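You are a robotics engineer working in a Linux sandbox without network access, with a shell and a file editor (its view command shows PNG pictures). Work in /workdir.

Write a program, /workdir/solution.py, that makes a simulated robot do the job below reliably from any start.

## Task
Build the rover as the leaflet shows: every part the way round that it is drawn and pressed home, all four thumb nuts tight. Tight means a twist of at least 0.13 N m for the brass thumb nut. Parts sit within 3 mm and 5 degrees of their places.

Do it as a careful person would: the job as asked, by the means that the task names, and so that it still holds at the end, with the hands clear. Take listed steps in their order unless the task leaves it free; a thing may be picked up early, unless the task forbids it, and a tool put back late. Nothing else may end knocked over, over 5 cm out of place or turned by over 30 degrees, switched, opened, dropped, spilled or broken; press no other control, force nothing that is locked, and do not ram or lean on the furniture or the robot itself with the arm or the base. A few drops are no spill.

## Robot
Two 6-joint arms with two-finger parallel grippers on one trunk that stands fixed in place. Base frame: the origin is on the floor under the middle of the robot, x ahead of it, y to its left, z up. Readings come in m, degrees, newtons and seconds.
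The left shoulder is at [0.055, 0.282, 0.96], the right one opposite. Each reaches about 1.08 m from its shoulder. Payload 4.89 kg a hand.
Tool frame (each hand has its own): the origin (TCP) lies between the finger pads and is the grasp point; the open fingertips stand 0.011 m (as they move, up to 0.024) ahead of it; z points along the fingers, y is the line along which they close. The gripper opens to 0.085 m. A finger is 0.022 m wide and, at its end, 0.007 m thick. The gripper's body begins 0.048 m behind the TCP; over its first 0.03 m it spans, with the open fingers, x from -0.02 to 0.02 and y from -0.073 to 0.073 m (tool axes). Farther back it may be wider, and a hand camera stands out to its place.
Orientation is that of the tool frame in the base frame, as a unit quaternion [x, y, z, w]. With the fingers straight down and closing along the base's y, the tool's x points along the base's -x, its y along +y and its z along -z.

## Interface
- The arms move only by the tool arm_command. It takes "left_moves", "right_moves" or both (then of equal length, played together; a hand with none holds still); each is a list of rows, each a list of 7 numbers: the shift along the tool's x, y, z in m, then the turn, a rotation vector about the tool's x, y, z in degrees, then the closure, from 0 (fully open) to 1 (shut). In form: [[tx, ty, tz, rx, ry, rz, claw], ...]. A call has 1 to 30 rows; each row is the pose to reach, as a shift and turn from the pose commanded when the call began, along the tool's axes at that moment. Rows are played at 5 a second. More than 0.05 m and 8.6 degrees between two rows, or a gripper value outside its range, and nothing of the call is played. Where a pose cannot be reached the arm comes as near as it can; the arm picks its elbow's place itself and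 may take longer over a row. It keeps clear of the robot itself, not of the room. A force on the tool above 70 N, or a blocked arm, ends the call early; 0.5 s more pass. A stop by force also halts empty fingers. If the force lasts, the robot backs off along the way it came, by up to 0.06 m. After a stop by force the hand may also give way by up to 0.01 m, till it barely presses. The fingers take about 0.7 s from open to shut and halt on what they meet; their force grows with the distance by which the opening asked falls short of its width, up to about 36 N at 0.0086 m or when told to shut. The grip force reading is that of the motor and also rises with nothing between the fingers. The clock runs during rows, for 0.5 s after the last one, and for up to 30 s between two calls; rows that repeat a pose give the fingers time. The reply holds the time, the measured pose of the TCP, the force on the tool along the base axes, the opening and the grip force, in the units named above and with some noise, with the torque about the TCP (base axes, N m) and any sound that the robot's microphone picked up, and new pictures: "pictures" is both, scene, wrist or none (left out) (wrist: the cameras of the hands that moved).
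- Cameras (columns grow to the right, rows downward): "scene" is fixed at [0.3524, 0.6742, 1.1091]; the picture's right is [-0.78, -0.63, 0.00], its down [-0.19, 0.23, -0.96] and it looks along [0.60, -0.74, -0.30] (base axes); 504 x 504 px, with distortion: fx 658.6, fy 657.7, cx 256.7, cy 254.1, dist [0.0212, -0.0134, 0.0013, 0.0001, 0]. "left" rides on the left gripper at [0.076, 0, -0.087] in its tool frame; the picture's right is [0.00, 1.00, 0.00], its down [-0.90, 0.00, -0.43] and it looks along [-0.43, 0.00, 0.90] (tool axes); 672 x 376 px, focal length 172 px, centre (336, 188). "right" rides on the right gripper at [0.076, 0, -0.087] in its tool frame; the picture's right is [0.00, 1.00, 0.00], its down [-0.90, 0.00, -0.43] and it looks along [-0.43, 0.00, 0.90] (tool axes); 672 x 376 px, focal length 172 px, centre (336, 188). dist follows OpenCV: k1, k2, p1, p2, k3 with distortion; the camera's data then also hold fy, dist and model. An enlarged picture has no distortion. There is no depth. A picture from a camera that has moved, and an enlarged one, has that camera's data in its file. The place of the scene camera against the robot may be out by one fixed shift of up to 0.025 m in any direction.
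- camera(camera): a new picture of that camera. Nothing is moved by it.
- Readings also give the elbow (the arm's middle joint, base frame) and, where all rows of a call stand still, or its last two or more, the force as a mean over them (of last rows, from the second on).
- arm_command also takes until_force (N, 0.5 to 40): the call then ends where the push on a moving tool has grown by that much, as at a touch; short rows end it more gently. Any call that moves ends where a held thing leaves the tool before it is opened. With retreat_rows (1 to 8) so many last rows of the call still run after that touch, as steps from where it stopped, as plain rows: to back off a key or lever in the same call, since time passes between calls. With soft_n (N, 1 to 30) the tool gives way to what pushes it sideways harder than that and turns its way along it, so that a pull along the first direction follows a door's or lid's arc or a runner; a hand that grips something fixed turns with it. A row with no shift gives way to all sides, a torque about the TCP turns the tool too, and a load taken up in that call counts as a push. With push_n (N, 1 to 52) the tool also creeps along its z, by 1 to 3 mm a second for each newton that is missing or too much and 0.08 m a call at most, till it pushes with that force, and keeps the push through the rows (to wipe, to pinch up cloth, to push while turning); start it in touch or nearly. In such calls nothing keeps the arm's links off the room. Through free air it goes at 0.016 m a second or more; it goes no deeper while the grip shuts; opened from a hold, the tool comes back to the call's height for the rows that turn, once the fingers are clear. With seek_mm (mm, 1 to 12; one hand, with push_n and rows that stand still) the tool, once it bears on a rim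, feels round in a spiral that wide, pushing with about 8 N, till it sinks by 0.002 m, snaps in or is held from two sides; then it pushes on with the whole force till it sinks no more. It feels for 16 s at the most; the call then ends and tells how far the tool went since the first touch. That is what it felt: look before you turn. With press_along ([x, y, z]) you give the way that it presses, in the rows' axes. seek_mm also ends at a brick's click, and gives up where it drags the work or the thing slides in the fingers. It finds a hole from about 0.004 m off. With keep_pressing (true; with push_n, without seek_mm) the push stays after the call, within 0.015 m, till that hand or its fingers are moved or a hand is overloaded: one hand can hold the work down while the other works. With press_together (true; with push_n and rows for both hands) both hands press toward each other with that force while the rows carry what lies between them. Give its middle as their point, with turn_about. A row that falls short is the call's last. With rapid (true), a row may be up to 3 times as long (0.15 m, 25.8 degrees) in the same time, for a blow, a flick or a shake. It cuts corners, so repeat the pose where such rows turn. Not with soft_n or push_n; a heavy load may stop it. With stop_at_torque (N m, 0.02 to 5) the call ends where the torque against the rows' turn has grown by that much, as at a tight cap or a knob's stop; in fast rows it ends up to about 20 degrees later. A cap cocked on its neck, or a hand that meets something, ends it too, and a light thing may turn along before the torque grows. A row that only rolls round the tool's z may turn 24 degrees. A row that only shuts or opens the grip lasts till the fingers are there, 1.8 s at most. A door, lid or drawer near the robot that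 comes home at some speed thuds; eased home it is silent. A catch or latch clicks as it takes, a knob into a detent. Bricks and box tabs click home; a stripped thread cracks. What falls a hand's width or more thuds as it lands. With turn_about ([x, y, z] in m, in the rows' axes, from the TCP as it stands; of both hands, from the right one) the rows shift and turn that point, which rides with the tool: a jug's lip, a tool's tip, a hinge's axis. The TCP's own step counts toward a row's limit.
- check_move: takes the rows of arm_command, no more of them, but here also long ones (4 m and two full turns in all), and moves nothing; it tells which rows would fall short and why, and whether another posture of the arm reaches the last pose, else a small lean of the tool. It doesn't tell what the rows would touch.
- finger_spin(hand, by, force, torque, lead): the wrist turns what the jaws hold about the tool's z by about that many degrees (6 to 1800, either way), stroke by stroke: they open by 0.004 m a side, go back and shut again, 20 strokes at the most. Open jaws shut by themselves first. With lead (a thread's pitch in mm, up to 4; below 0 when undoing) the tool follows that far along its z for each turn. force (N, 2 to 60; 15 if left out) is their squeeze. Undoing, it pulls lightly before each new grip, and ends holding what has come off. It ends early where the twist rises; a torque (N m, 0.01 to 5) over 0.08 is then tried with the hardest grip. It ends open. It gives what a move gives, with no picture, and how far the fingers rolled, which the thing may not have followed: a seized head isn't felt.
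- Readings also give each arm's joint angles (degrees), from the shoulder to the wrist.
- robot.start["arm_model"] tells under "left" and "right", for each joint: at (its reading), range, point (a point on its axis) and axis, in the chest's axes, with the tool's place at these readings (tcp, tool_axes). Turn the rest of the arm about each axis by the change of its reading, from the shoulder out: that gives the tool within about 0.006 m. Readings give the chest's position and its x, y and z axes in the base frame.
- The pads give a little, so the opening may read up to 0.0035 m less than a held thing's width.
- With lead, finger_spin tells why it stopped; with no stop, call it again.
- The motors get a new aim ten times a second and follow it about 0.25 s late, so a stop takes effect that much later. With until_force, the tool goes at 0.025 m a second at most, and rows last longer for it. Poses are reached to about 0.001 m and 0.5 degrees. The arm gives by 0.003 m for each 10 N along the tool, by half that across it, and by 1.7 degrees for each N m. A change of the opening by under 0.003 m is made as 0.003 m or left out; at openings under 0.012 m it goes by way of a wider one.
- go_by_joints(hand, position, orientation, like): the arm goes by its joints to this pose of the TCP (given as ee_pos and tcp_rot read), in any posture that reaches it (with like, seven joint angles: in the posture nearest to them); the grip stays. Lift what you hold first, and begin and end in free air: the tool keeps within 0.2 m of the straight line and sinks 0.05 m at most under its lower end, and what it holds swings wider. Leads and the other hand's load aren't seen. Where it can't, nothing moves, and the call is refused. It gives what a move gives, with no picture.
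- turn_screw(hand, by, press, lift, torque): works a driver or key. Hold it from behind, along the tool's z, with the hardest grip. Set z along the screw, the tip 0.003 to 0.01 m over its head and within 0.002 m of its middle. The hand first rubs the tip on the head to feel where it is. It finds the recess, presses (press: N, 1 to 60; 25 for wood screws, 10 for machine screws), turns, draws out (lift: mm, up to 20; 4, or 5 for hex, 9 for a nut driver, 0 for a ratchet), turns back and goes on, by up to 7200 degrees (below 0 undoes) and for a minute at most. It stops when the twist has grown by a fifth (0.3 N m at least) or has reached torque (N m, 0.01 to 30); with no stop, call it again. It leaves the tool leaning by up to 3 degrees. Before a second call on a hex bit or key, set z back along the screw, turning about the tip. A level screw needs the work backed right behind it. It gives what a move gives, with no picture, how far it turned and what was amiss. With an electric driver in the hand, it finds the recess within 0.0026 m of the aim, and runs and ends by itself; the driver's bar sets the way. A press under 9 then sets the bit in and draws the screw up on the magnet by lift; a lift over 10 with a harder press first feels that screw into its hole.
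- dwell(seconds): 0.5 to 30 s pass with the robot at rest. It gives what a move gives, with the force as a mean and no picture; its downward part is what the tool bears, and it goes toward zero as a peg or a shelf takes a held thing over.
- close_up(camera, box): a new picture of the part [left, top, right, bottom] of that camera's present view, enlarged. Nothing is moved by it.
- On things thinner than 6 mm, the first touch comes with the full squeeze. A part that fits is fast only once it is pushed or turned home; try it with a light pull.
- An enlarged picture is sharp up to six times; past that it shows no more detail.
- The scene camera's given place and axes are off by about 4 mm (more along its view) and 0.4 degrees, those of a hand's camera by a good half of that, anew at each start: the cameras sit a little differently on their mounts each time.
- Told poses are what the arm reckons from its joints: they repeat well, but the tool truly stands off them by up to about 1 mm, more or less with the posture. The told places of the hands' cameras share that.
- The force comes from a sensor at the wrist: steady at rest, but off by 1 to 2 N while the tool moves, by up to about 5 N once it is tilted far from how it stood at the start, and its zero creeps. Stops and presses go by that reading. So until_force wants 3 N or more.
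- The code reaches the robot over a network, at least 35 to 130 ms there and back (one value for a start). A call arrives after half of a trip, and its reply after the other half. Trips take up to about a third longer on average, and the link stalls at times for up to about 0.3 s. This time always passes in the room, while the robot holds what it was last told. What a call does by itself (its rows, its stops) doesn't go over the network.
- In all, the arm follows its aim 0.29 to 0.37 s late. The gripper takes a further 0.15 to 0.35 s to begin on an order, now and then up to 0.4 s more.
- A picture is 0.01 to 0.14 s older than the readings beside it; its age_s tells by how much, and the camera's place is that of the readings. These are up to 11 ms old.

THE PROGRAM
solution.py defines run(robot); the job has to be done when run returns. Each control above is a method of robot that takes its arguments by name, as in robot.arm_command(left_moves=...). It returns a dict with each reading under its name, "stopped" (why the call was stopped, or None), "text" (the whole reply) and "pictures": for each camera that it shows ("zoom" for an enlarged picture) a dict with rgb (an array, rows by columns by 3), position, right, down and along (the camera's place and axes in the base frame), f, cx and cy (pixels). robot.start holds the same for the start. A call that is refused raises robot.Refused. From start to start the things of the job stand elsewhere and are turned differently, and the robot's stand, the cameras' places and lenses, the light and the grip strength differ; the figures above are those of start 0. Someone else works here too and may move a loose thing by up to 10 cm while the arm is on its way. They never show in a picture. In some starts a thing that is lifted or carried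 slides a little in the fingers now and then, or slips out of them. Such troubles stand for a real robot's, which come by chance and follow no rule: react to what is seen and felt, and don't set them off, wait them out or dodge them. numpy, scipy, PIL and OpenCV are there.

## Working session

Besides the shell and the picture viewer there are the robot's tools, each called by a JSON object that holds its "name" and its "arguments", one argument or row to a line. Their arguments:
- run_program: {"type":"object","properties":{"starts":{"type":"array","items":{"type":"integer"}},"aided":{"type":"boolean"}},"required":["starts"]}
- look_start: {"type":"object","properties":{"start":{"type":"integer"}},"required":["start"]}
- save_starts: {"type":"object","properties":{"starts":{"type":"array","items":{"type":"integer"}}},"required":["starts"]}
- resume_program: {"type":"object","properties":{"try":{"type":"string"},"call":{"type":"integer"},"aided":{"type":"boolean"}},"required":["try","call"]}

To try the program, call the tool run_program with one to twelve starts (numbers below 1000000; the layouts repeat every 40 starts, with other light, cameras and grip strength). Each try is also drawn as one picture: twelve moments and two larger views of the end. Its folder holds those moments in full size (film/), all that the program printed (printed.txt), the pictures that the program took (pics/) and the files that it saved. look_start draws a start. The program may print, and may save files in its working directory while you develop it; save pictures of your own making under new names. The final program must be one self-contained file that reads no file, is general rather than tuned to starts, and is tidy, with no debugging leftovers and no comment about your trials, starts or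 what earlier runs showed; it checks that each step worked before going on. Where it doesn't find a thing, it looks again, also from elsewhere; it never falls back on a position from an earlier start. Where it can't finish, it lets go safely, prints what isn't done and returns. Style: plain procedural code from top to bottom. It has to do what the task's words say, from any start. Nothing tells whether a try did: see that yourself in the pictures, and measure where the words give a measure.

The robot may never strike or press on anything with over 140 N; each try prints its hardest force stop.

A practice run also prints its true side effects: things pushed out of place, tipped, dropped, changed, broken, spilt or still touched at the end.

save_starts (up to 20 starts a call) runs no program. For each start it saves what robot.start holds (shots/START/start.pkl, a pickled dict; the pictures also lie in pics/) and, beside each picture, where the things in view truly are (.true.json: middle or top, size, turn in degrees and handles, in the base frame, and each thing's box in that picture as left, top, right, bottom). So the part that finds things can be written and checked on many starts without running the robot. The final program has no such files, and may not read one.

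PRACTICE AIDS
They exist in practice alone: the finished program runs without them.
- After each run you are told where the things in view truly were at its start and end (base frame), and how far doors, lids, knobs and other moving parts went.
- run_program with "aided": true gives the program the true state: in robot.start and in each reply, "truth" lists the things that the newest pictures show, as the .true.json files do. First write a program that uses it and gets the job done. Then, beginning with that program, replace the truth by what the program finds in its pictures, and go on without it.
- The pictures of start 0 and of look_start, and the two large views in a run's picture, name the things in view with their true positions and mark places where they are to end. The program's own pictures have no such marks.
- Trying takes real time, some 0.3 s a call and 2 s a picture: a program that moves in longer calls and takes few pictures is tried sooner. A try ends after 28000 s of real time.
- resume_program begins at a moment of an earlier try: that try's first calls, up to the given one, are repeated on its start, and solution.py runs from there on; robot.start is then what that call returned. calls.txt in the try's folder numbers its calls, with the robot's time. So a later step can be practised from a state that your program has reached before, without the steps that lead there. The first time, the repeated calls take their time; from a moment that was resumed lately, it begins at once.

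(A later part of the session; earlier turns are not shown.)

{"name": "run_program", "arguments": {
  "starts": [16,17,18,19,20,21,22,23,24,25,26,27],
  "aided": true
}}

```text
start 16: the program ran to its end; ended at 12 s after 30 calls; force stops 0; side effects: none; picture: runs/008_start16/film.png
truly, at the start (base frame, m): rover chassis middle [0.827, -0.057, 0.767], turned -103.0 degrees; orange nine volt battery middle [0.707, 0.245, 0.753], turned -90.0 degrees; white spacer middle [0.714, 0.281, 0.759], turned 10.0 degrees; white spacer middle [0.638, 0.102, 0.754], turned 60.0 degrees; white spacer middle [0.628, 0.261, 0.754], turned 59.0 degrees; white spacer middle [0.784, 0.184, 0.759], turned 179.0 degrees; teal deck middle [0.886, 0.234, 0.764], turned -179.0 degrees; red-ended gear motor middle [0.707, 0.112, 0.756], turned -90.0 degrees; rover wheel middle [0.707, 0.168, 0.773], turned -91.0 degrees; blue-ended gear motor middle [0.691, -0.246, 0.756], turned -75.0 degrees; rover wheel middle [0.704, -0.311, 0.773], turned -55.0 degrees; red bumper middle [0.788, -0.288, 0.756], turned -90.0 degrees; brass thumb nut middle [0.903, -0.294, 0.752], turned -129.0 degrees; brass thumb nut middle [0.7, -0.19, 0.745], turned 8.0 degrees; brass thumb nut middle [0.823, -0.41, 0.75], turned -60.0 degrees; brass thumb nut middle [0.655, -0.4, 0.751], turned 39.0 degrees
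truly, at the end (base frame, m): rover chassis middle [0.827, -0.057, 0.767], turned -103.0 degrees; orange nine volt battery middle [0.707, 0.245, 0.753], turned -90.0 degrees; white spacer middle [0.714, 0.281, 0.759], turned 10.0 degrees; white spacer middle [0.638, 0.102, 0.754], turned 60.0 degrees; white spacer middle [0.628, 0.261, 0.754], turned 59.0 degrees; white spacer middle [0.784, 0.184, 0.759], turned 179.0 degrees; teal deck middle [0.886, 0.234, 0.764], turned -179.0 degrees; red-ended gear motor middle [0.707, 0.112, 0.756], turned -90.0 degrees; rover wheel middle [0.707, 0.168, 0.773], turned -91.0 degrees; blue-ended gear motor middle [0.691, -0.246, 0.756], turned -75.0 degrees; rover wheel middle [0.704, -0.311, 0.773], turned -55.0 degrees; red bumper middle [0.788, -0.288, 0.756], turned -90.0 degrees; brass thumb nut middle [0.903, -0.294, 0.752], turned -129.0 degrees; brass thumb nut middle [0.7, -0.19, 0.745], turned 8.0 degrees; brass thumb nut middle [0.823, -0.41, 0.75], turned -60.0 degrees; brass thumb nut middle [0.655, -0.4, 0.751], turned 39.0 degrees

start 17: the program ran to its end; ended at 11 s after 30 calls; force stops 0; side effects: none; picture: runs/008_start17/film.png
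truly, at the start (base frame, m): rover chassis middle [0.751, 0.003, 0.767], turned 85.0 degrees; orange nine volt battery middle [0.653, 0.33, 0.753], turned -79.0 degrees; white spacer middle [0.609, 0.191, 0.759], turned 100.0 degrees; white spacer middle [0.595, 0.255, 0.761], turned -23.0 degrees; white spacer middle [0.606, 0.291, 0.759], turned 179.0 degrees; white spacer middle [0.825, 0.159, 0.759], turned -60.0 degrees; teal deck middle [0.809, 0.272, 0.764], turned 172.0 degrees; red-ended gear motor middle [0.657, 0.162, 0.756], turned -90.0 degrees; rover wheel middle [0.657, 0.218, 0.773], turned -97.0 degrees; blue-ended gear motor middle [0.644, -0.19, 0.756], turned -80.0 degrees; rover wheel middle [0.657, -0.258, 0.773], turned -89.0 degrees; red bumper middle [0.652, -0.123, 0.747], turned 156.0 degrees; brass thumb nut middle [0.823, -0.159, 0.745], turned 117.0 degrees; brass thumb nut middle [0.807, -0.211, 0.75], turned 67.0 degrees; brass thumb nut middle [0.77, -0.313, 0.75], turned 51.0 degrees; brass thumb nut middle [0.846, -0.369, 0.75], turned 128.0 degrees
truly, at the end (base frame, m): rover chassis middle [0.751, 0.003, 0.767], turned 85.0 degrees; orange nine volt battery middle [0.653, 0.33, 0.753], turned -79.0 degrees; white spacer middle [0.609, 0.191, 0.759], turned 100.0 degrees; white spacer middle [0.598, 0.255, 0.761], turned -23.0 degrees; white spacer middle [0.606, 0.291, 0.759], turned 179.0 degrees; white spacer middle [0.825, 0.159, 0.759], turned -60.0 degrees; teal deck middle [0.809, 0.272, 0.764], turned 172.0 degrees; red-ended gear motor middle [0.657, 0.162, 0.756], turned -90.0 degrees; rover wheel middle [0.657, 0.218, 0.773], turned -97.0 degrees; blue-ended gear motor middle [0.644, -0.19, 0.756], turned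 -80.0 degrees; rover wheel middle [0.657, -0.258, 0.773], turned -89.0 degrees; red bumper middle [0.652, -0.123, 0.747], turned 156.0 degrees; brass thumb nut middle [0.823, -0.159, 0.745], turned 117.0 degrees; brass thumb nut middle [0.807, -0.211, 0.75], turned 67.0 degrees; brass thumb nut middle [0.77, -0.313, 0.75], turned 51.0 degrees; brass thumb nut middle [0.846, -0.369, 0.75], turned 128.0 degrees

start 18: the program ran to its end; ended at 12 s after 30 calls; force stops 0; side effects: none; picture: runs/008_start18/film.png
truly, at the start (base frame, m): rover chassis middle [0.743, 0.091, 0.767], turned 126.0 degrees; orange nine volt battery middle [0.691, 0.422, 0.753], turned -66.0 degrees; white spacer middle [0.856, 0.473, 0.746], turned -11.0 degrees; white spacer middle [0.936, 0.397, 0.754], turned 100.0 degrees; white spacer middle [0.704, 0.219, 0.754], turned -137.0 degrees; white spacer middle [0.772, 0.219, 0.754], turned -175.0 degrees; teal deck middle [0.857, 0.348, 0.764], turned 0.0 degrees; red-ended gear motor middle [0.707, 0.262, 0.756], turned -90.0 degrees; rover wheel middle [0.707, 0.318, 0.773], turned -93.0 degrees; blue-ended gear motor middle [0.843, -0.043, 0.751], turned 97.0 degrees; rover wheel middle [0.707, -0.158, 0.773], turned -88.0 degrees; red bumper middle [0.773, -0.165, 0.752], turned 92.0 degrees; brass thumb nut middle [0.638, -0.04, 0.745], turned 91.0 degrees; brass thumb nut middle [0.769, -0.089, 0.75], turned -34.0 degrees; brass thumb nut middle [0.737, -0.299, 0.748], turned 19.0 degrees; brass thumb nut middle [0.781, -0.234, 0.75], turned 51.0 degrees
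truly, at the end (base frame, m): rover chassis middle [0.743, 0.091, 0.767], turned 126.0 degrees; orange nine volt battery middle [0.691, 0.422, 0.753], turned -66.0 degrees; white spacer middle [0.856, 0.473, 0.746], turned -11.0 degrees; white spacer middle [0.936, 0.397, 0.754], turned 100.0 degrees; white spacer middle [0.704, 0.219, 0.754], turned -137.0 degrees; white spacer middle [0.772, 0.219, 0.754], turned -175.0 degrees; teal deck middle [0.857, 0.348, 0.764], turned 0.0 degrees; red-ended gear motor middle [0.707, 0.262, 0.756], turned -90.0 degrees; rover wheel middle [0.707, 0.318, 0.773], turned -93.0 degrees; blue-ended gear motor middle [0.843, -0.043, 0.751], turned 97.0 degrees; rover wheel middle [0.707, -0.158, 0.773], turned -88.0 degrees; red bumper middle [0.773, -0.165, 0.752], turned 92.0 degrees; brass thumb nut middle [0.638, -0.04, 0.745], turned 91.0 degrees; brass thumb nut middle [0.769, -0.089, 0.75], turned -34.0 degrees; brass thumb nut middle [0.737, -0.299, 0.748], turned 19.0 degrees; brass thumb nut middle [0.781, -0.234, 0.75], turned 51.0 degrees

start 19: the program ran to its end; ended at 11 s after 30 calls; force stops 0; side effects: none; picture: runs/008_start19/film.png
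truly, at the start (base frame, m): rover chassis middle [0.891, 0.059, 0.767], turned 81.0 degrees; orange nine volt battery middle [0.757, 0.395, 0.753], turned -90.0 degrees; white spacer middle [0.857, 0.462, 0.754], turned -22.0 degrees; white spacer middle [0.987, 0.355, 0.754], turned 135.0 degrees; white spacer middle [0.684, 0.421, 0.754], turned 5.0 degrees; white spacer middle [0.821, 0.461, 0.754], turned 134.0 degrees; teal deck middle [0.907, 0.348, 0.764], turned 0.0 degrees; red-ended gear motor middle [0.757, 0.262, 0.756], turned -90.0 degrees; rover wheel middle [0.757, 0.318, 0.773], turned -92.0 degrees; blue-ended gear motor middle [0.735, 0.054, 0.751], turned 27.0 degrees; rover wheel middle [0.757, -0.158, 0.773], turned -89.0 degrees; red bumper middle [0.901, -0.043, 0.747], turned -180.0 degrees; brass thumb nut middle [0.693, -0.014, 0.745], turned 21.0 degrees; brass thumb nut middle [0.93, -0.176, 0.75], turned 111.0 degrees; brass thumb nut middle [0.713, -0.246, 0.75], turned 57.0 degrees; brass thumb nut middle [0.946, -0.253, 0.75], turned -22.0 degrees
truly, at the end (base frame, m): rover chassis middle [0.891, 0.059, 0.767], turned 81.0 degrees; orange nine volt battery middle [0.757, 0.395, 0.753], turned -90.0 degrees; white spacer middle [0.857, 0.462, 0.754], turned -22.0 degrees; white spacer middle [0.987, 0.355, 0.754], turned 135.0 degrees; white spacer middle [0.684, 0.421, 0.754], turned 5.0 degrees; white spacer middle [0.821, 0.461, 0.754], turned 134.0 degrees; teal deck middle [0.907, 0.348, 0.764], turned 0.0 degrees; red-ended gear motor middle [0.757, 0.262, 0.756], turned -90.0 degrees; rover wheel middle [0.757, 0.318, 0.773], turned -92.0 degrees; blue-ended gear motor middle [0.735, 0.054, 0.751], turned 27.0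 degrees; rover wheel middle [0.757, -0.158, 0.773], turned -89.0 degrees; red bumper middle [0.901, -0.043, 0.747], turned -180.0 degrees; brass thumb nut middle [0.693, -0.014, 0.745], turned 21.0 degrees; brass thumb nut middle [0.93, -0.176, 0.75], turned 111.0 degrees; brass thumb nut middle [0.713, -0.246, 0.75], turned 57.0 degrees; brass thumb nut middle [0.946, -0.253, 0.75], turned -22.0 degrees

start 20: the program ran to its end; ended at 11 s after 30 calls; force stops 0; side effects: none; picture: runs/008_start20/film.png
truly, at the start (base frame, m): rover chassis middle [0.87, 0.012, 0.767], turned 133.0 degrees; orange nine volt battery middle [0.736, 0.312, 0.753], turned -108.0 degrees; white spacer middle [0.741, 0.144, 0.759], turned -139.0 degrees; white spacer middle [0.898, 0.145, 0.759], turned 24.0 degrees; white spacer middle [0.709, 0.271, 0.759], turned 34.0 degrees; white spacer middle [0.814, 0.302, 0.759], turned -103.0 degrees; teal deck middle [0.907, 0.248, 0.764], turned 0.0 degrees; red-ended gear motor middle [0.683, 0.135, 0.751], turned 3.0 degrees; rover wheel middle [0.757, 0.218, 0.773], turned -91.0 degrees; blue-ended gear motor middle [0.699, -0.049, 0.751], turned 33.0 degrees; rover wheel middle [0.757, -0.258, 0.773], turned -90.0 degrees; red bumper middle [0.938, -0.267, 0.752], turned 56.0 degrees; brass thumb nut middle [0.879, -0.254, 0.75], turned -30.0 degrees; brass thumb nut middle [0.734, -0.144, 0.745], turned 7.0 degrees; brass thumb nut middle [0.824, -0.305, 0.75], turned 105.0 degrees; brass thumb nut middle [0.987, -0.38, 0.745], turned 179.0 degrees
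truly, at the end (base frame, m): rover chassis middle [0.87, 0.012, 0.767], turned 133.0 degrees; orange nine volt battery middle [0.736, 0.312, 0.753], turned -108.0 degrees; white spacer middle [0.741, 0.144, 0.759], turned -139.0 degrees; white spacer middle [0.898, 0.145, 0.759], turned 24.0 degrees; white spacer middle [0.709, 0.271, 0.759], turned 34.0 degrees; white spacer middle [0.814, 0.302, 0.759], turned -103.0 degrees; teal deck middle [0.907, 0.248, 0.764], turned 0.0 degrees; red-ended gear motor middle [0.683, 0.135, 0.751], turned 3.0 degrees; rover wheel middle [0.757, 0.218, 0.773], turned -91.0 degrees; blue-ended gear motor middle [0.699, -0.049, 0.751], turned 33.0 degrees; rover wheel middle [0.757, -0.258, 0.773], turned -90.0 degrees; red bumper middle [0.938, -0.267, 0.752], turned 56.0 degrees; brass thumb nut middle [0.879, -0.254, 0.75], turned -30.0 degrees; brass thumb nut middle [0.734, -0.144, 0.745], turned 7.0 degrees; brass thumb nut middle [0.824, -0.305, 0.75], turned 105.0 degrees; brass thumb nut middle [0.987, -0.38, 0.745], turned 179.0 degrees

start 21: the program ran to its end; ended at 11 s after 30 calls; force stops 0; side effects: none; picture: runs/008_start21/film.png
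truly, at the start (base frame, m): rover chassis middle [0.81, 0.058, 0.767], turned -82.0 degrees; orange nine volt battery middle [0.852, 0.414, 0.753], turned 93.0 degrees; white spacer middle [0.721, 0.461, 0.754], turned 77.0 degrees; white spacer middle [0.846, 0.461, 0.754], turned -35.0 degrees; white spacer middle [0.656, 0.333, 0.759], turned -47.0 degrees; white spacer middle [0.672, 0.43, 0.759], turned 8.0 degrees; teal deck middle [0.866, 0.239, 0.758], turned 156.0 degrees; red-ended gear motor middle [0.707, 0.262, 0.756], turned -90.0 degrees; rover wheel middle [0.707, 0.318, 0.773], turned -88.0 degrees; blue-ended gear motor middle [0.707, -0.102, 0.756], turned -90.0 degrees; rover wheel middle [0.707, -0.158, 0.773], turned -89.0 degrees; red bumper middle [0.653, -0.001, 0.747], turned -157.0 degrees; brass thumb nut middle [0.806, -0.015, 0.745], turned 166.0 degrees; brass thumb nut middle [0.878, -0.149, 0.75], turned -54.0 degrees; brass thumb nut middle [0.949, -0.152, 0.745], turned -76.0 degrees; brass thumb nut middle [0.807, -0.194, 0.75], turned 143.0 degrees
truly, at the end (base frame, m): rover chassis middle [0.81, 0.058, 0.767], turned -82.0 degrees; orange nine volt battery middle [0.852, 0.414, 0.753], turned 93.0 degrees; white spacer middle [0.721, 0.461, 0.754], turned 77.0 degrees; white spacer middle [0.846, 0.461, 0.754], turned -35.0 degrees; white spacer middle [0.656, 0.333, 0.759], turned -47.0 degrees; white spacer middle [0.672, 0.43, 0.759], turned 8.0 degrees; teal deck middle [0.866, 0.239, 0.758], turned 156.0 degrees; red-ended gear motor middle [0.707, 0.262, 0.756], turned -90.0 degrees; rover wheel middle [0.707, 0.318, 0.773], turned -88.0 degrees; blue-ended gear motor middle [0.707, -0.102, 0.756], turned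 -90.0 degrees; rover wheel middle [0.707, -0.158, 0.773], turned -89.0 degrees; red bumper middle [0.653, -0.001, 0.747], turned -157.0 degrees; brass thumb nut middle [0.806, -0.015, 0.745], turned 166.0 degrees; brass thumb nut middle [0.878, -0.149, 0.75], turned -54.0 degrees; brass thumb nut middle [0.949, -0.152, 0.745], turned -76.0 degrees; brass thumb nut middle [0.807, -0.194, 0.75], turned 143.0 degrees

start 22: the program ran to its end; ended at 10 s after 30 calls; force stops 0; side effects: none; picture: runs/008_start22/film.png
truly, at the start (base frame, m): rover chassis middle [0.823, 0.003, 0.767], turned 2.0 degrees; orange nine volt battery middle [0.69, 0.337, 0.753], turned -175.0 degrees; white spacer middle [0.732, 0.32, 0.759], turned 8.0 degrees; white spacer middle [0.726, 0.124, 0.754], turned 85.0 degrees; white spacer middle [0.74, 0.203, 0.759], turned -136.0 degrees; white spacer middle [0.586, 0.153, 0.754], turned -14.0 degrees; teal deck middle [0.83, 0.255, 0.764], turned 174.0 degrees; red-ended gear motor middle [0.661, 0.179, 0.756], turned -91.0 degrees; rover wheel middle [0.662, 0.235, 0.773], turned -91.0 degrees; blue-ended gear motor middle [0.653, -0.106, 0.751], turned -13.0 degrees; rover wheel middle [0.657, -0.258, 0.773], turned -89.0 degrees; red bumper middle [0.588, -0.089, 0.747], turned -123.0 degrees; brass thumb nut middle [0.722, -0.149, 0.745], turned 44.0 degrees; brass thumb nut middle [0.838, -0.196, 0.75], turned 15.0 degrees; brass thumb nut middle [0.642, -0.299, 0.75], turned 1.0 degrees; brass thumb nut middle [0.858, -0.363, 0.75], turned 119.0 degrees
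truly, at the end (base frame, m): rover chassis middle [0.823, 0.003, 0.767], turned 2.0 degrees; orange nine volt battery middle [0.69, 0.337, 0.753], turned -175.0 degrees; white spacer middle [0.732, 0.32, 0.759], turned 8.0 degrees; white spacer middle [0.726, 0.124, 0.754], turned 85.0 degrees; white spacer middle [0.74, 0.203, 0.759], turned -136.0 degrees; white spacer middle [0.586, 0.153, 0.754], turned -14.0 degrees; teal deck middle [0.83, 0.255, 0.764], turned 174.0 degrees; red-ended gear motor middle [0.661, 0.179, 0.756], turned -91.0 degrees; rover wheel middle [0.662, 0.235, 0.773], turned -91.0 degrees; blue-ended gear motor middle [0.653, -0.106, 0.751], turned -13.0 degrees; rover wheel middle [0.657, -0.258, 0.773], turned -89.0 degrees; red bumper middle [0.588, -0.089, 0.747], turned -123.0 degrees; brass thumb nut middle [0.722, -0.149, 0.745], turned 44.0 degrees; brass thumb nut middle [0.838, -0.196, 0.75], turned 15.0 degrees; brass thumb nut middle [0.642, -0.299, 0.75], turned 1.0 degrees; brass thumb nut middle [0.858, -0.363, 0.75], turned 119.0 degrees

start 23: the program ran to its end; ended at 10 s after 30 calls; force stops 0; side effects: none; picture: runs/008_start23/film.png
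truly, at the start (base frame, m): rover chassis middle [0.789, 0.08, 0.767], turned -97.0 degrees; orange nine volt battery middle [0.676, 0.403, 0.753], turned -91.0 degrees; white spacer middle [0.671, 0.446, 0.759], turned 100.0 degrees; white spacer middle [0.704, 0.436, 0.759], turned -36.0 degrees; white spacer middle [0.76, 0.401, 0.759], turned 10.0 degrees; white spacer middle [0.585, 0.233, 0.754], turned -125.0 degrees; teal deck middle [0.868, 0.375, 0.762], turned 101.0 degrees; red-ended gear motor middle [0.674, 0.27, 0.756], turned -91.0 degrees; rover wheel middle [0.675, 0.326, 0.773], turned -91.0 degrees; blue-ended gear motor middle [0.605, -0.022, 0.751], turned 90.0 degrees; rover wheel middle [0.657, -0.158, 0.773], turned -91.0 degrees; red bumper middle [0.74, -0.135, 0.756], turned -90.0 degrees; brass thumb nut middle [0.794, -0.129, 0.75], turned 83.0 degrees; brass thumb nut middle [0.62, 0.031, 0.745], turned 55.0 degrees; brass thumb nut middle [0.912, -0.206, 0.745], turned 0.0 degrees; brass thumb nut middle [0.584, -0.226, 0.745], turned 90.0 degrees
truly, at the end (base frame, m): rover chassis middle [0.789, 0.08, 0.767], turned -97.0 degrees; orange nine volt battery middle [0.676, 0.403, 0.753], turned -91.0 degrees; white spacer middle [0.671, 0.446, 0.759], turned 100.0 degrees; white spacer middle [0.704, 0.436, 0.759], turned -36.0 degrees; white spacer middle [0.76, 0.401, 0.759], turned 10.0 degrees; white spacer middle [0.585, 0.233, 0.754], turned -125.0 degrees; teal deck middle [0.868, 0.375, 0.762], turned 101.0 degrees; red-ended gear motor middle [0.674, 0.27, 0.756], turned -91.0 degrees; rover wheel middle [0.675, 0.326, 0.773], turned -91.0 degrees; blue-ended gear motor middle [0.605, -0.022, 0.751], turned 90.0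 degrees; rover wheel middle [0.657, -0.158, 0.773], turned -91.0 degrees; red bumper middle [0.74, -0.135, 0.756], turned -90.0 degrees; brass thumb nut middle [0.794, -0.129, 0.75], turned 83.0 degrees; brass thumb nut middle [0.62, 0.031, 0.745], turned 55.0 degrees; brass thumb nut middle [0.912, -0.206, 0.745], turned 0.0 degrees; brass thumb nut middle [0.584, -0.226, 0.745], turned 90.0 degrees

start 24: the program ran to its end; ended at 11 s after 30 calls; force stops 0; side effects: none; picture: runs/008_start24/film.png
truly, at the start (base frame, m): rover chassis middle [0.804, -0.058, 0.767], turned -131.0 degrees; orange nine volt battery middle [0.757, 0.245, 0.753], turned -90.0 degrees; white spacer middle [0.983, 0.157, 0.754], turned 145.0 degrees; white spacer middle [0.89, 0.071, 0.754], turned 156.0 degrees; white spacer middle [0.843, 0.309, 0.754], turned -166.0 degrees; white spacer middle [0.808, 0.178, 0.759], turned -39.0 degrees; teal deck middle [0.907, 0.198, 0.764], turned 0.0 degrees; red-ended gear motor middle [0.757, 0.112, 0.756], turned -90.0 degrees; rover wheel middle [0.757, 0.168, 0.773], turned -92.0 degrees; blue-ended gear motor middle [0.818, -0.193, 0.751], turned -76.0 degrees; rover wheel middle [0.757, -0.308, 0.773], turned -86.0 degrees; red bumper middle [0.907, -0.303, 0.752], turned -3.0 degrees; brass thumb nut middle [0.708, -0.19, 0.745], turned 142.0 degrees; brass thumb nut middle [0.767, -0.259, 0.75], turned 93.0 degrees; brass thumb nut middle [0.849, -0.373, 0.75], turned 118.0 degrees; brass thumb nut middle [0.753, -0.362, 0.75], turned -35.0 degrees
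truly, at the end (base frame, m): rover chassis middle [0.804, -0.058, 0.767], turned -131.0 degrees; orange nine volt battery middle [0.757, 0.245, 0.753], turned -90.0 degrees; white spacer middle [0.983, 0.157, 0.754], turned 145.0 degrees; white spacer middle [0.89, 0.071, 0.754], turned 156.0 degrees; white spacer middle [0.843, 0.309, 0.754], turned -166.0 degrees; white spacer middle [0.808, 0.178, 0.759], turned -39.0 degrees; teal deck middle [0.907, 0.198, 0.764], turned 0.0 degrees; red-ended gear motor middle [0.757, 0.112, 0.756], turned -90.0 degrees; rover wheel middle [0.757, 0.168, 0.773], turned -92.0 degrees; blue-ended gear motor middle [0.818, -0.193, 0.751], turned -76.0 degrees; rover wheel middle [0.757, -0.308, 0.773], turned -86.0 degrees; red bumper middle [0.907, -0.303, 0.752], turned -3.0 degrees; brass thumb nut middle [0.708, -0.19, 0.745], turned 142.0 degrees; brass thumb nut middle [0.767, -0.259, 0.75], turned 93.0 degrees; brass thumb nut middle [0.849, -0.373, 0.75], turned 118.0 degrees; red driver board middle [0.73, -0.418, 0.756], turned 97.0 degrees

start 25: the program ran to its end; ended at 12 s after 30 calls; force stops 0; side effects: none; picture: runs/008_start25/film.png
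truly, at the start (base frame, m): rover chassis middle [0.79, 0.1, 0.767], turned -87.0 degrees; orange nine volt battery middle [0.788, 0.422, 0.753], turned -117.0 degrees; white spacer middle [0.706, 0.357, 0.759], turned 112.0 degrees; white spacer middle [0.721, 0.202, 0.746], turned 78.0 degrees; white spacer middle [0.983, 0.435, 0.754], turned 159.0 degrees; white spacer middle [0.766, 0.233, 0.761], turned 158.0 degrees; teal deck middle [0.907, 0.348, 0.764], turned 0.0 degrees; red-ended gear motor middle [0.757, 0.262, 0.756], turned -90.0 degrees; rover wheel middle [0.757, 0.318, 0.773], turned -93.0 degrees; blue-ended gear motor middle [0.76, -0.042, 0.751], turned -119.0 degrees; rover wheel middle [0.757, -0.158, 0.773], turned -88.0 degrees; red bumper middle [0.84, -0.135, 0.756], turned -90.0 degrees; brass thumb nut middle [0.916, -0.051, 0.745], turned -65.0 degrees; brass thumb nut middle [0.872, -0.051, 0.745], turned -5.0 degrees; brass thumb nut middle [0.722, -0.253, 0.75], turned -88.0 degrees; brass thumb nut middle [1.069, -0.169, 0.745], turned 25.0 degrees
truly, at the end (base frame, m): rover chassis middle [0.79, 0.1, 0.767], turned -87.0 degrees; orange nine volt battery middle [0.788, 0.422, 0.753], turned -117.0 degrees; white spacer middle [0.706, 0.357, 0.759], turned 112.0 degrees; white spacer middle [0.721, 0.202, 0.746], turned 78.0 degrees; white spacer middle [0.983, 0.435, 0.754], turned 159.0 degrees; white spacer middle [0.766, 0.233, 0.761], turned 158.0 degrees; teal deck middle [0.907, 0.348, 0.764], turned 0.0 degrees; red-ended gear motor middle [0.757, 0.262, 0.756], turned -90.0 degrees; rover wheel middle [0.757, 0.318, 0.773], turned -93.0 degrees; blue-ended gear motor middle [0.76, -0.042, 0.751], turned -119.0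 degrees; rover wheel middle [0.757, -0.158, 0.773], turned -88.0 degrees; red bumper middle [0.84, -0.135, 0.756], turned -90.0 degrees; brass thumb nut middle [0.916, -0.051, 0.745], turned -65.0 degrees; brass thumb nut middle [0.872, -0.051, 0.745], turned -5.0 degrees; brass thumb nut middle [0.722, -0.253, 0.75], turned -88.0 degrees; brass thumb nut middle [1.069, -0.169, 0.745], turned 25.0 degrees

start 26: the program ran to its end; ended at 10 s after 30 calls; force stops 0; side effects: none; picture: runs/008_start26/film.png
truly, at the start (base frame, m): rover chassis middle [0.828, 0.017, 0.767], turned 16.0 degrees; orange nine volt battery middle [0.78, 0.358, 0.753], turned 110.0 degrees; white spacer middle [0.733, 0.395, 0.759], turned -70.0 degrees; white spacer middle [0.938, 0.403, 0.754], turned -105.0 degrees; white spacer middle [0.999, 0.257, 0.746], turned -91.0 degrees; white spacer middle [0.84, 0.375, 0.759], turned 84.0 degrees; teal deck middle [0.905, 0.272, 0.764], turned -11.0 degrees; red-ended gear motor middle [0.724, 0.222, 0.756], turned -116.0 degrees; rover wheel middle [0.752, 0.271, 0.773], turned -104.0 degrees; blue-ended gear motor middle [0.686, 0.0, 0.751], turned -128.0 degrees; rover wheel middle [0.757, -0.208, 0.773], turned -89.0 degrees; red bumper middle [0.695, -0.098, 0.747], turned 0.0 degrees; brass thumb nut middle [0.902, -0.209, 0.75], turned -129.0 degrees; brass thumb nut middle [0.887, -0.107, 0.745], turned 78.0 degrees; brass thumb nut middle [0.814, -0.352, 0.745], turned 57.0 degrees; brass thumb nut middle [0.867, -0.322, 0.75], turned 77.0 degrees
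truly, at the end (base frame, m): rover chassis middle [0.828, 0.017, 0.767], turned 16.0 degrees; orange nine volt battery middle [0.78, 0.358, 0.753], turned 110.0 degrees; white spacer middle [0.733, 0.395, 0.759], turned -70.0 degrees; white spacer middle [0.938, 0.403, 0.754], turned -105.0 degrees; white spacer middle [0.999, 0.257, 0.746], turned -91.0 degrees; white spacer middle [0.84, 0.375, 0.759], turned 84.0 degrees; teal deck middle [0.905, 0.272, 0.764], turned -11.0 degrees; red-ended gear motor middle [0.724, 0.222, 0.756], turned -116.0 degrees; rover wheel middle [0.752, 0.271, 0.773], turned -104.0 degrees; blue-ended gear motor middle [0.686, 0.0, 0.751], turned -128.0 degrees; rover wheel middle [0.757, -0.208, 0.773], turned -89.0 degrees; red bumper middle [0.695, -0.098, 0.747], turned 0.0 degrees; brass thumb nut middle [0.902, -0.209, 0.75], turned -129.0 degrees; brass thumb nut middle [0.887, -0.107, 0.745], turned 78.0 degrees; brass thumb nut middle [0.814, -0.352, 0.745], turned 57.0 degrees; brass thumb nut middle [0.867, -0.322, 0.75], turned 77.0 degrees

start 27: the program ran to its end; ended at 10 s after 30 calls; force stops 0; side effects: none; picture: runs/008_start27/film.png
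truly, at the start (base frame, m): rover chassis middle [0.76, 0.12, 0.767], turned -90.0 degrees; orange nine volt battery middle [0.642, 0.427, 0.753], turned -114.0 degrees; white spacer middle [0.726, 0.359, 0.759], turned 89.0 degrees; white spacer middle [0.842, 0.324, 0.759], turned 11.0 degrees; white spacer middle [0.74, 0.222, 0.754], turned -122.0 degrees; white spacer middle [0.816, 0.309, 0.759], turned -3.0 degrees; teal deck middle [0.846, 0.418, 0.76], turned 92.0 degrees; red-ended gear motor middle [0.644, 0.272, 0.756], turned -85.0 degrees; rover wheel middle [0.639, 0.328, 0.773], turned -86.0 degrees; blue-ended gear motor middle [0.61, -0.102, 0.756], turned -66.0 degrees; rover wheel middle [0.634, -0.161, 0.773], turned -86.0 degrees; red bumper middle [0.716, -0.137, 0.756], turned -89.0 degrees; brass thumb nut middle [0.711, -0.046, 0.745], turned -126.0 degrees; brass thumb nut middle [0.612, 0.048, 0.745], turned -23.0 degrees; brass thumb nut middle [0.633, -0.392, 0.745], turned -143.0 degrees; brass thumb nut middle [0.882, -0.215, 0.745], turned 107.0 degrees
truly, at the end (base frame, m): rover chassis middle [0.76, 0.12, 0.767], turned -90.0 degrees; orange nine volt battery middle [0.642, 0.427, 0.753], turned -114.0 degrees; white spacer middle [0.726, 0.359, 0.759], turned 89.0 degrees; white spacer middle [0.842, 0.324, 0.759], turned 11.0 degrees; white spacer middle [0.74, 0.222, 0.754], turned -122.0 degrees; white spacer middle [0.816, 0.309, 0.759], turned -3.0 degrees; teal deck middle [0.846, 0.418, 0.76], turned 92.0 degrees; red-ended gear motor middle [0.644, 0.272, 0.756], turned -85.0 degrees; rover wheel middle [0.639, 0.328, 0.773], turned -86.0 degrees; blue-ended gear motor middle [0.61, -0.102, 0.756], turned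 -66.0 degrees; rover wheel middle [0.634, -0.161, 0.773], turned -86.0 degrees; red bumper middle [0.716, -0.137, 0.756], turned -89.0 degrees; brass thumb nut middle [0.711, -0.046, 0.745], turned -126.0 degrees; brass thumb nut middle [0.612, 0.048, 0.745], turned -23.0 degrees; brass thumb nut middle [0.633, -0.392, 0.745], turned -143.0 degrees; brass thumb nut middle [0.882, -0.215, 0.745], turned 107.0 degrees
```

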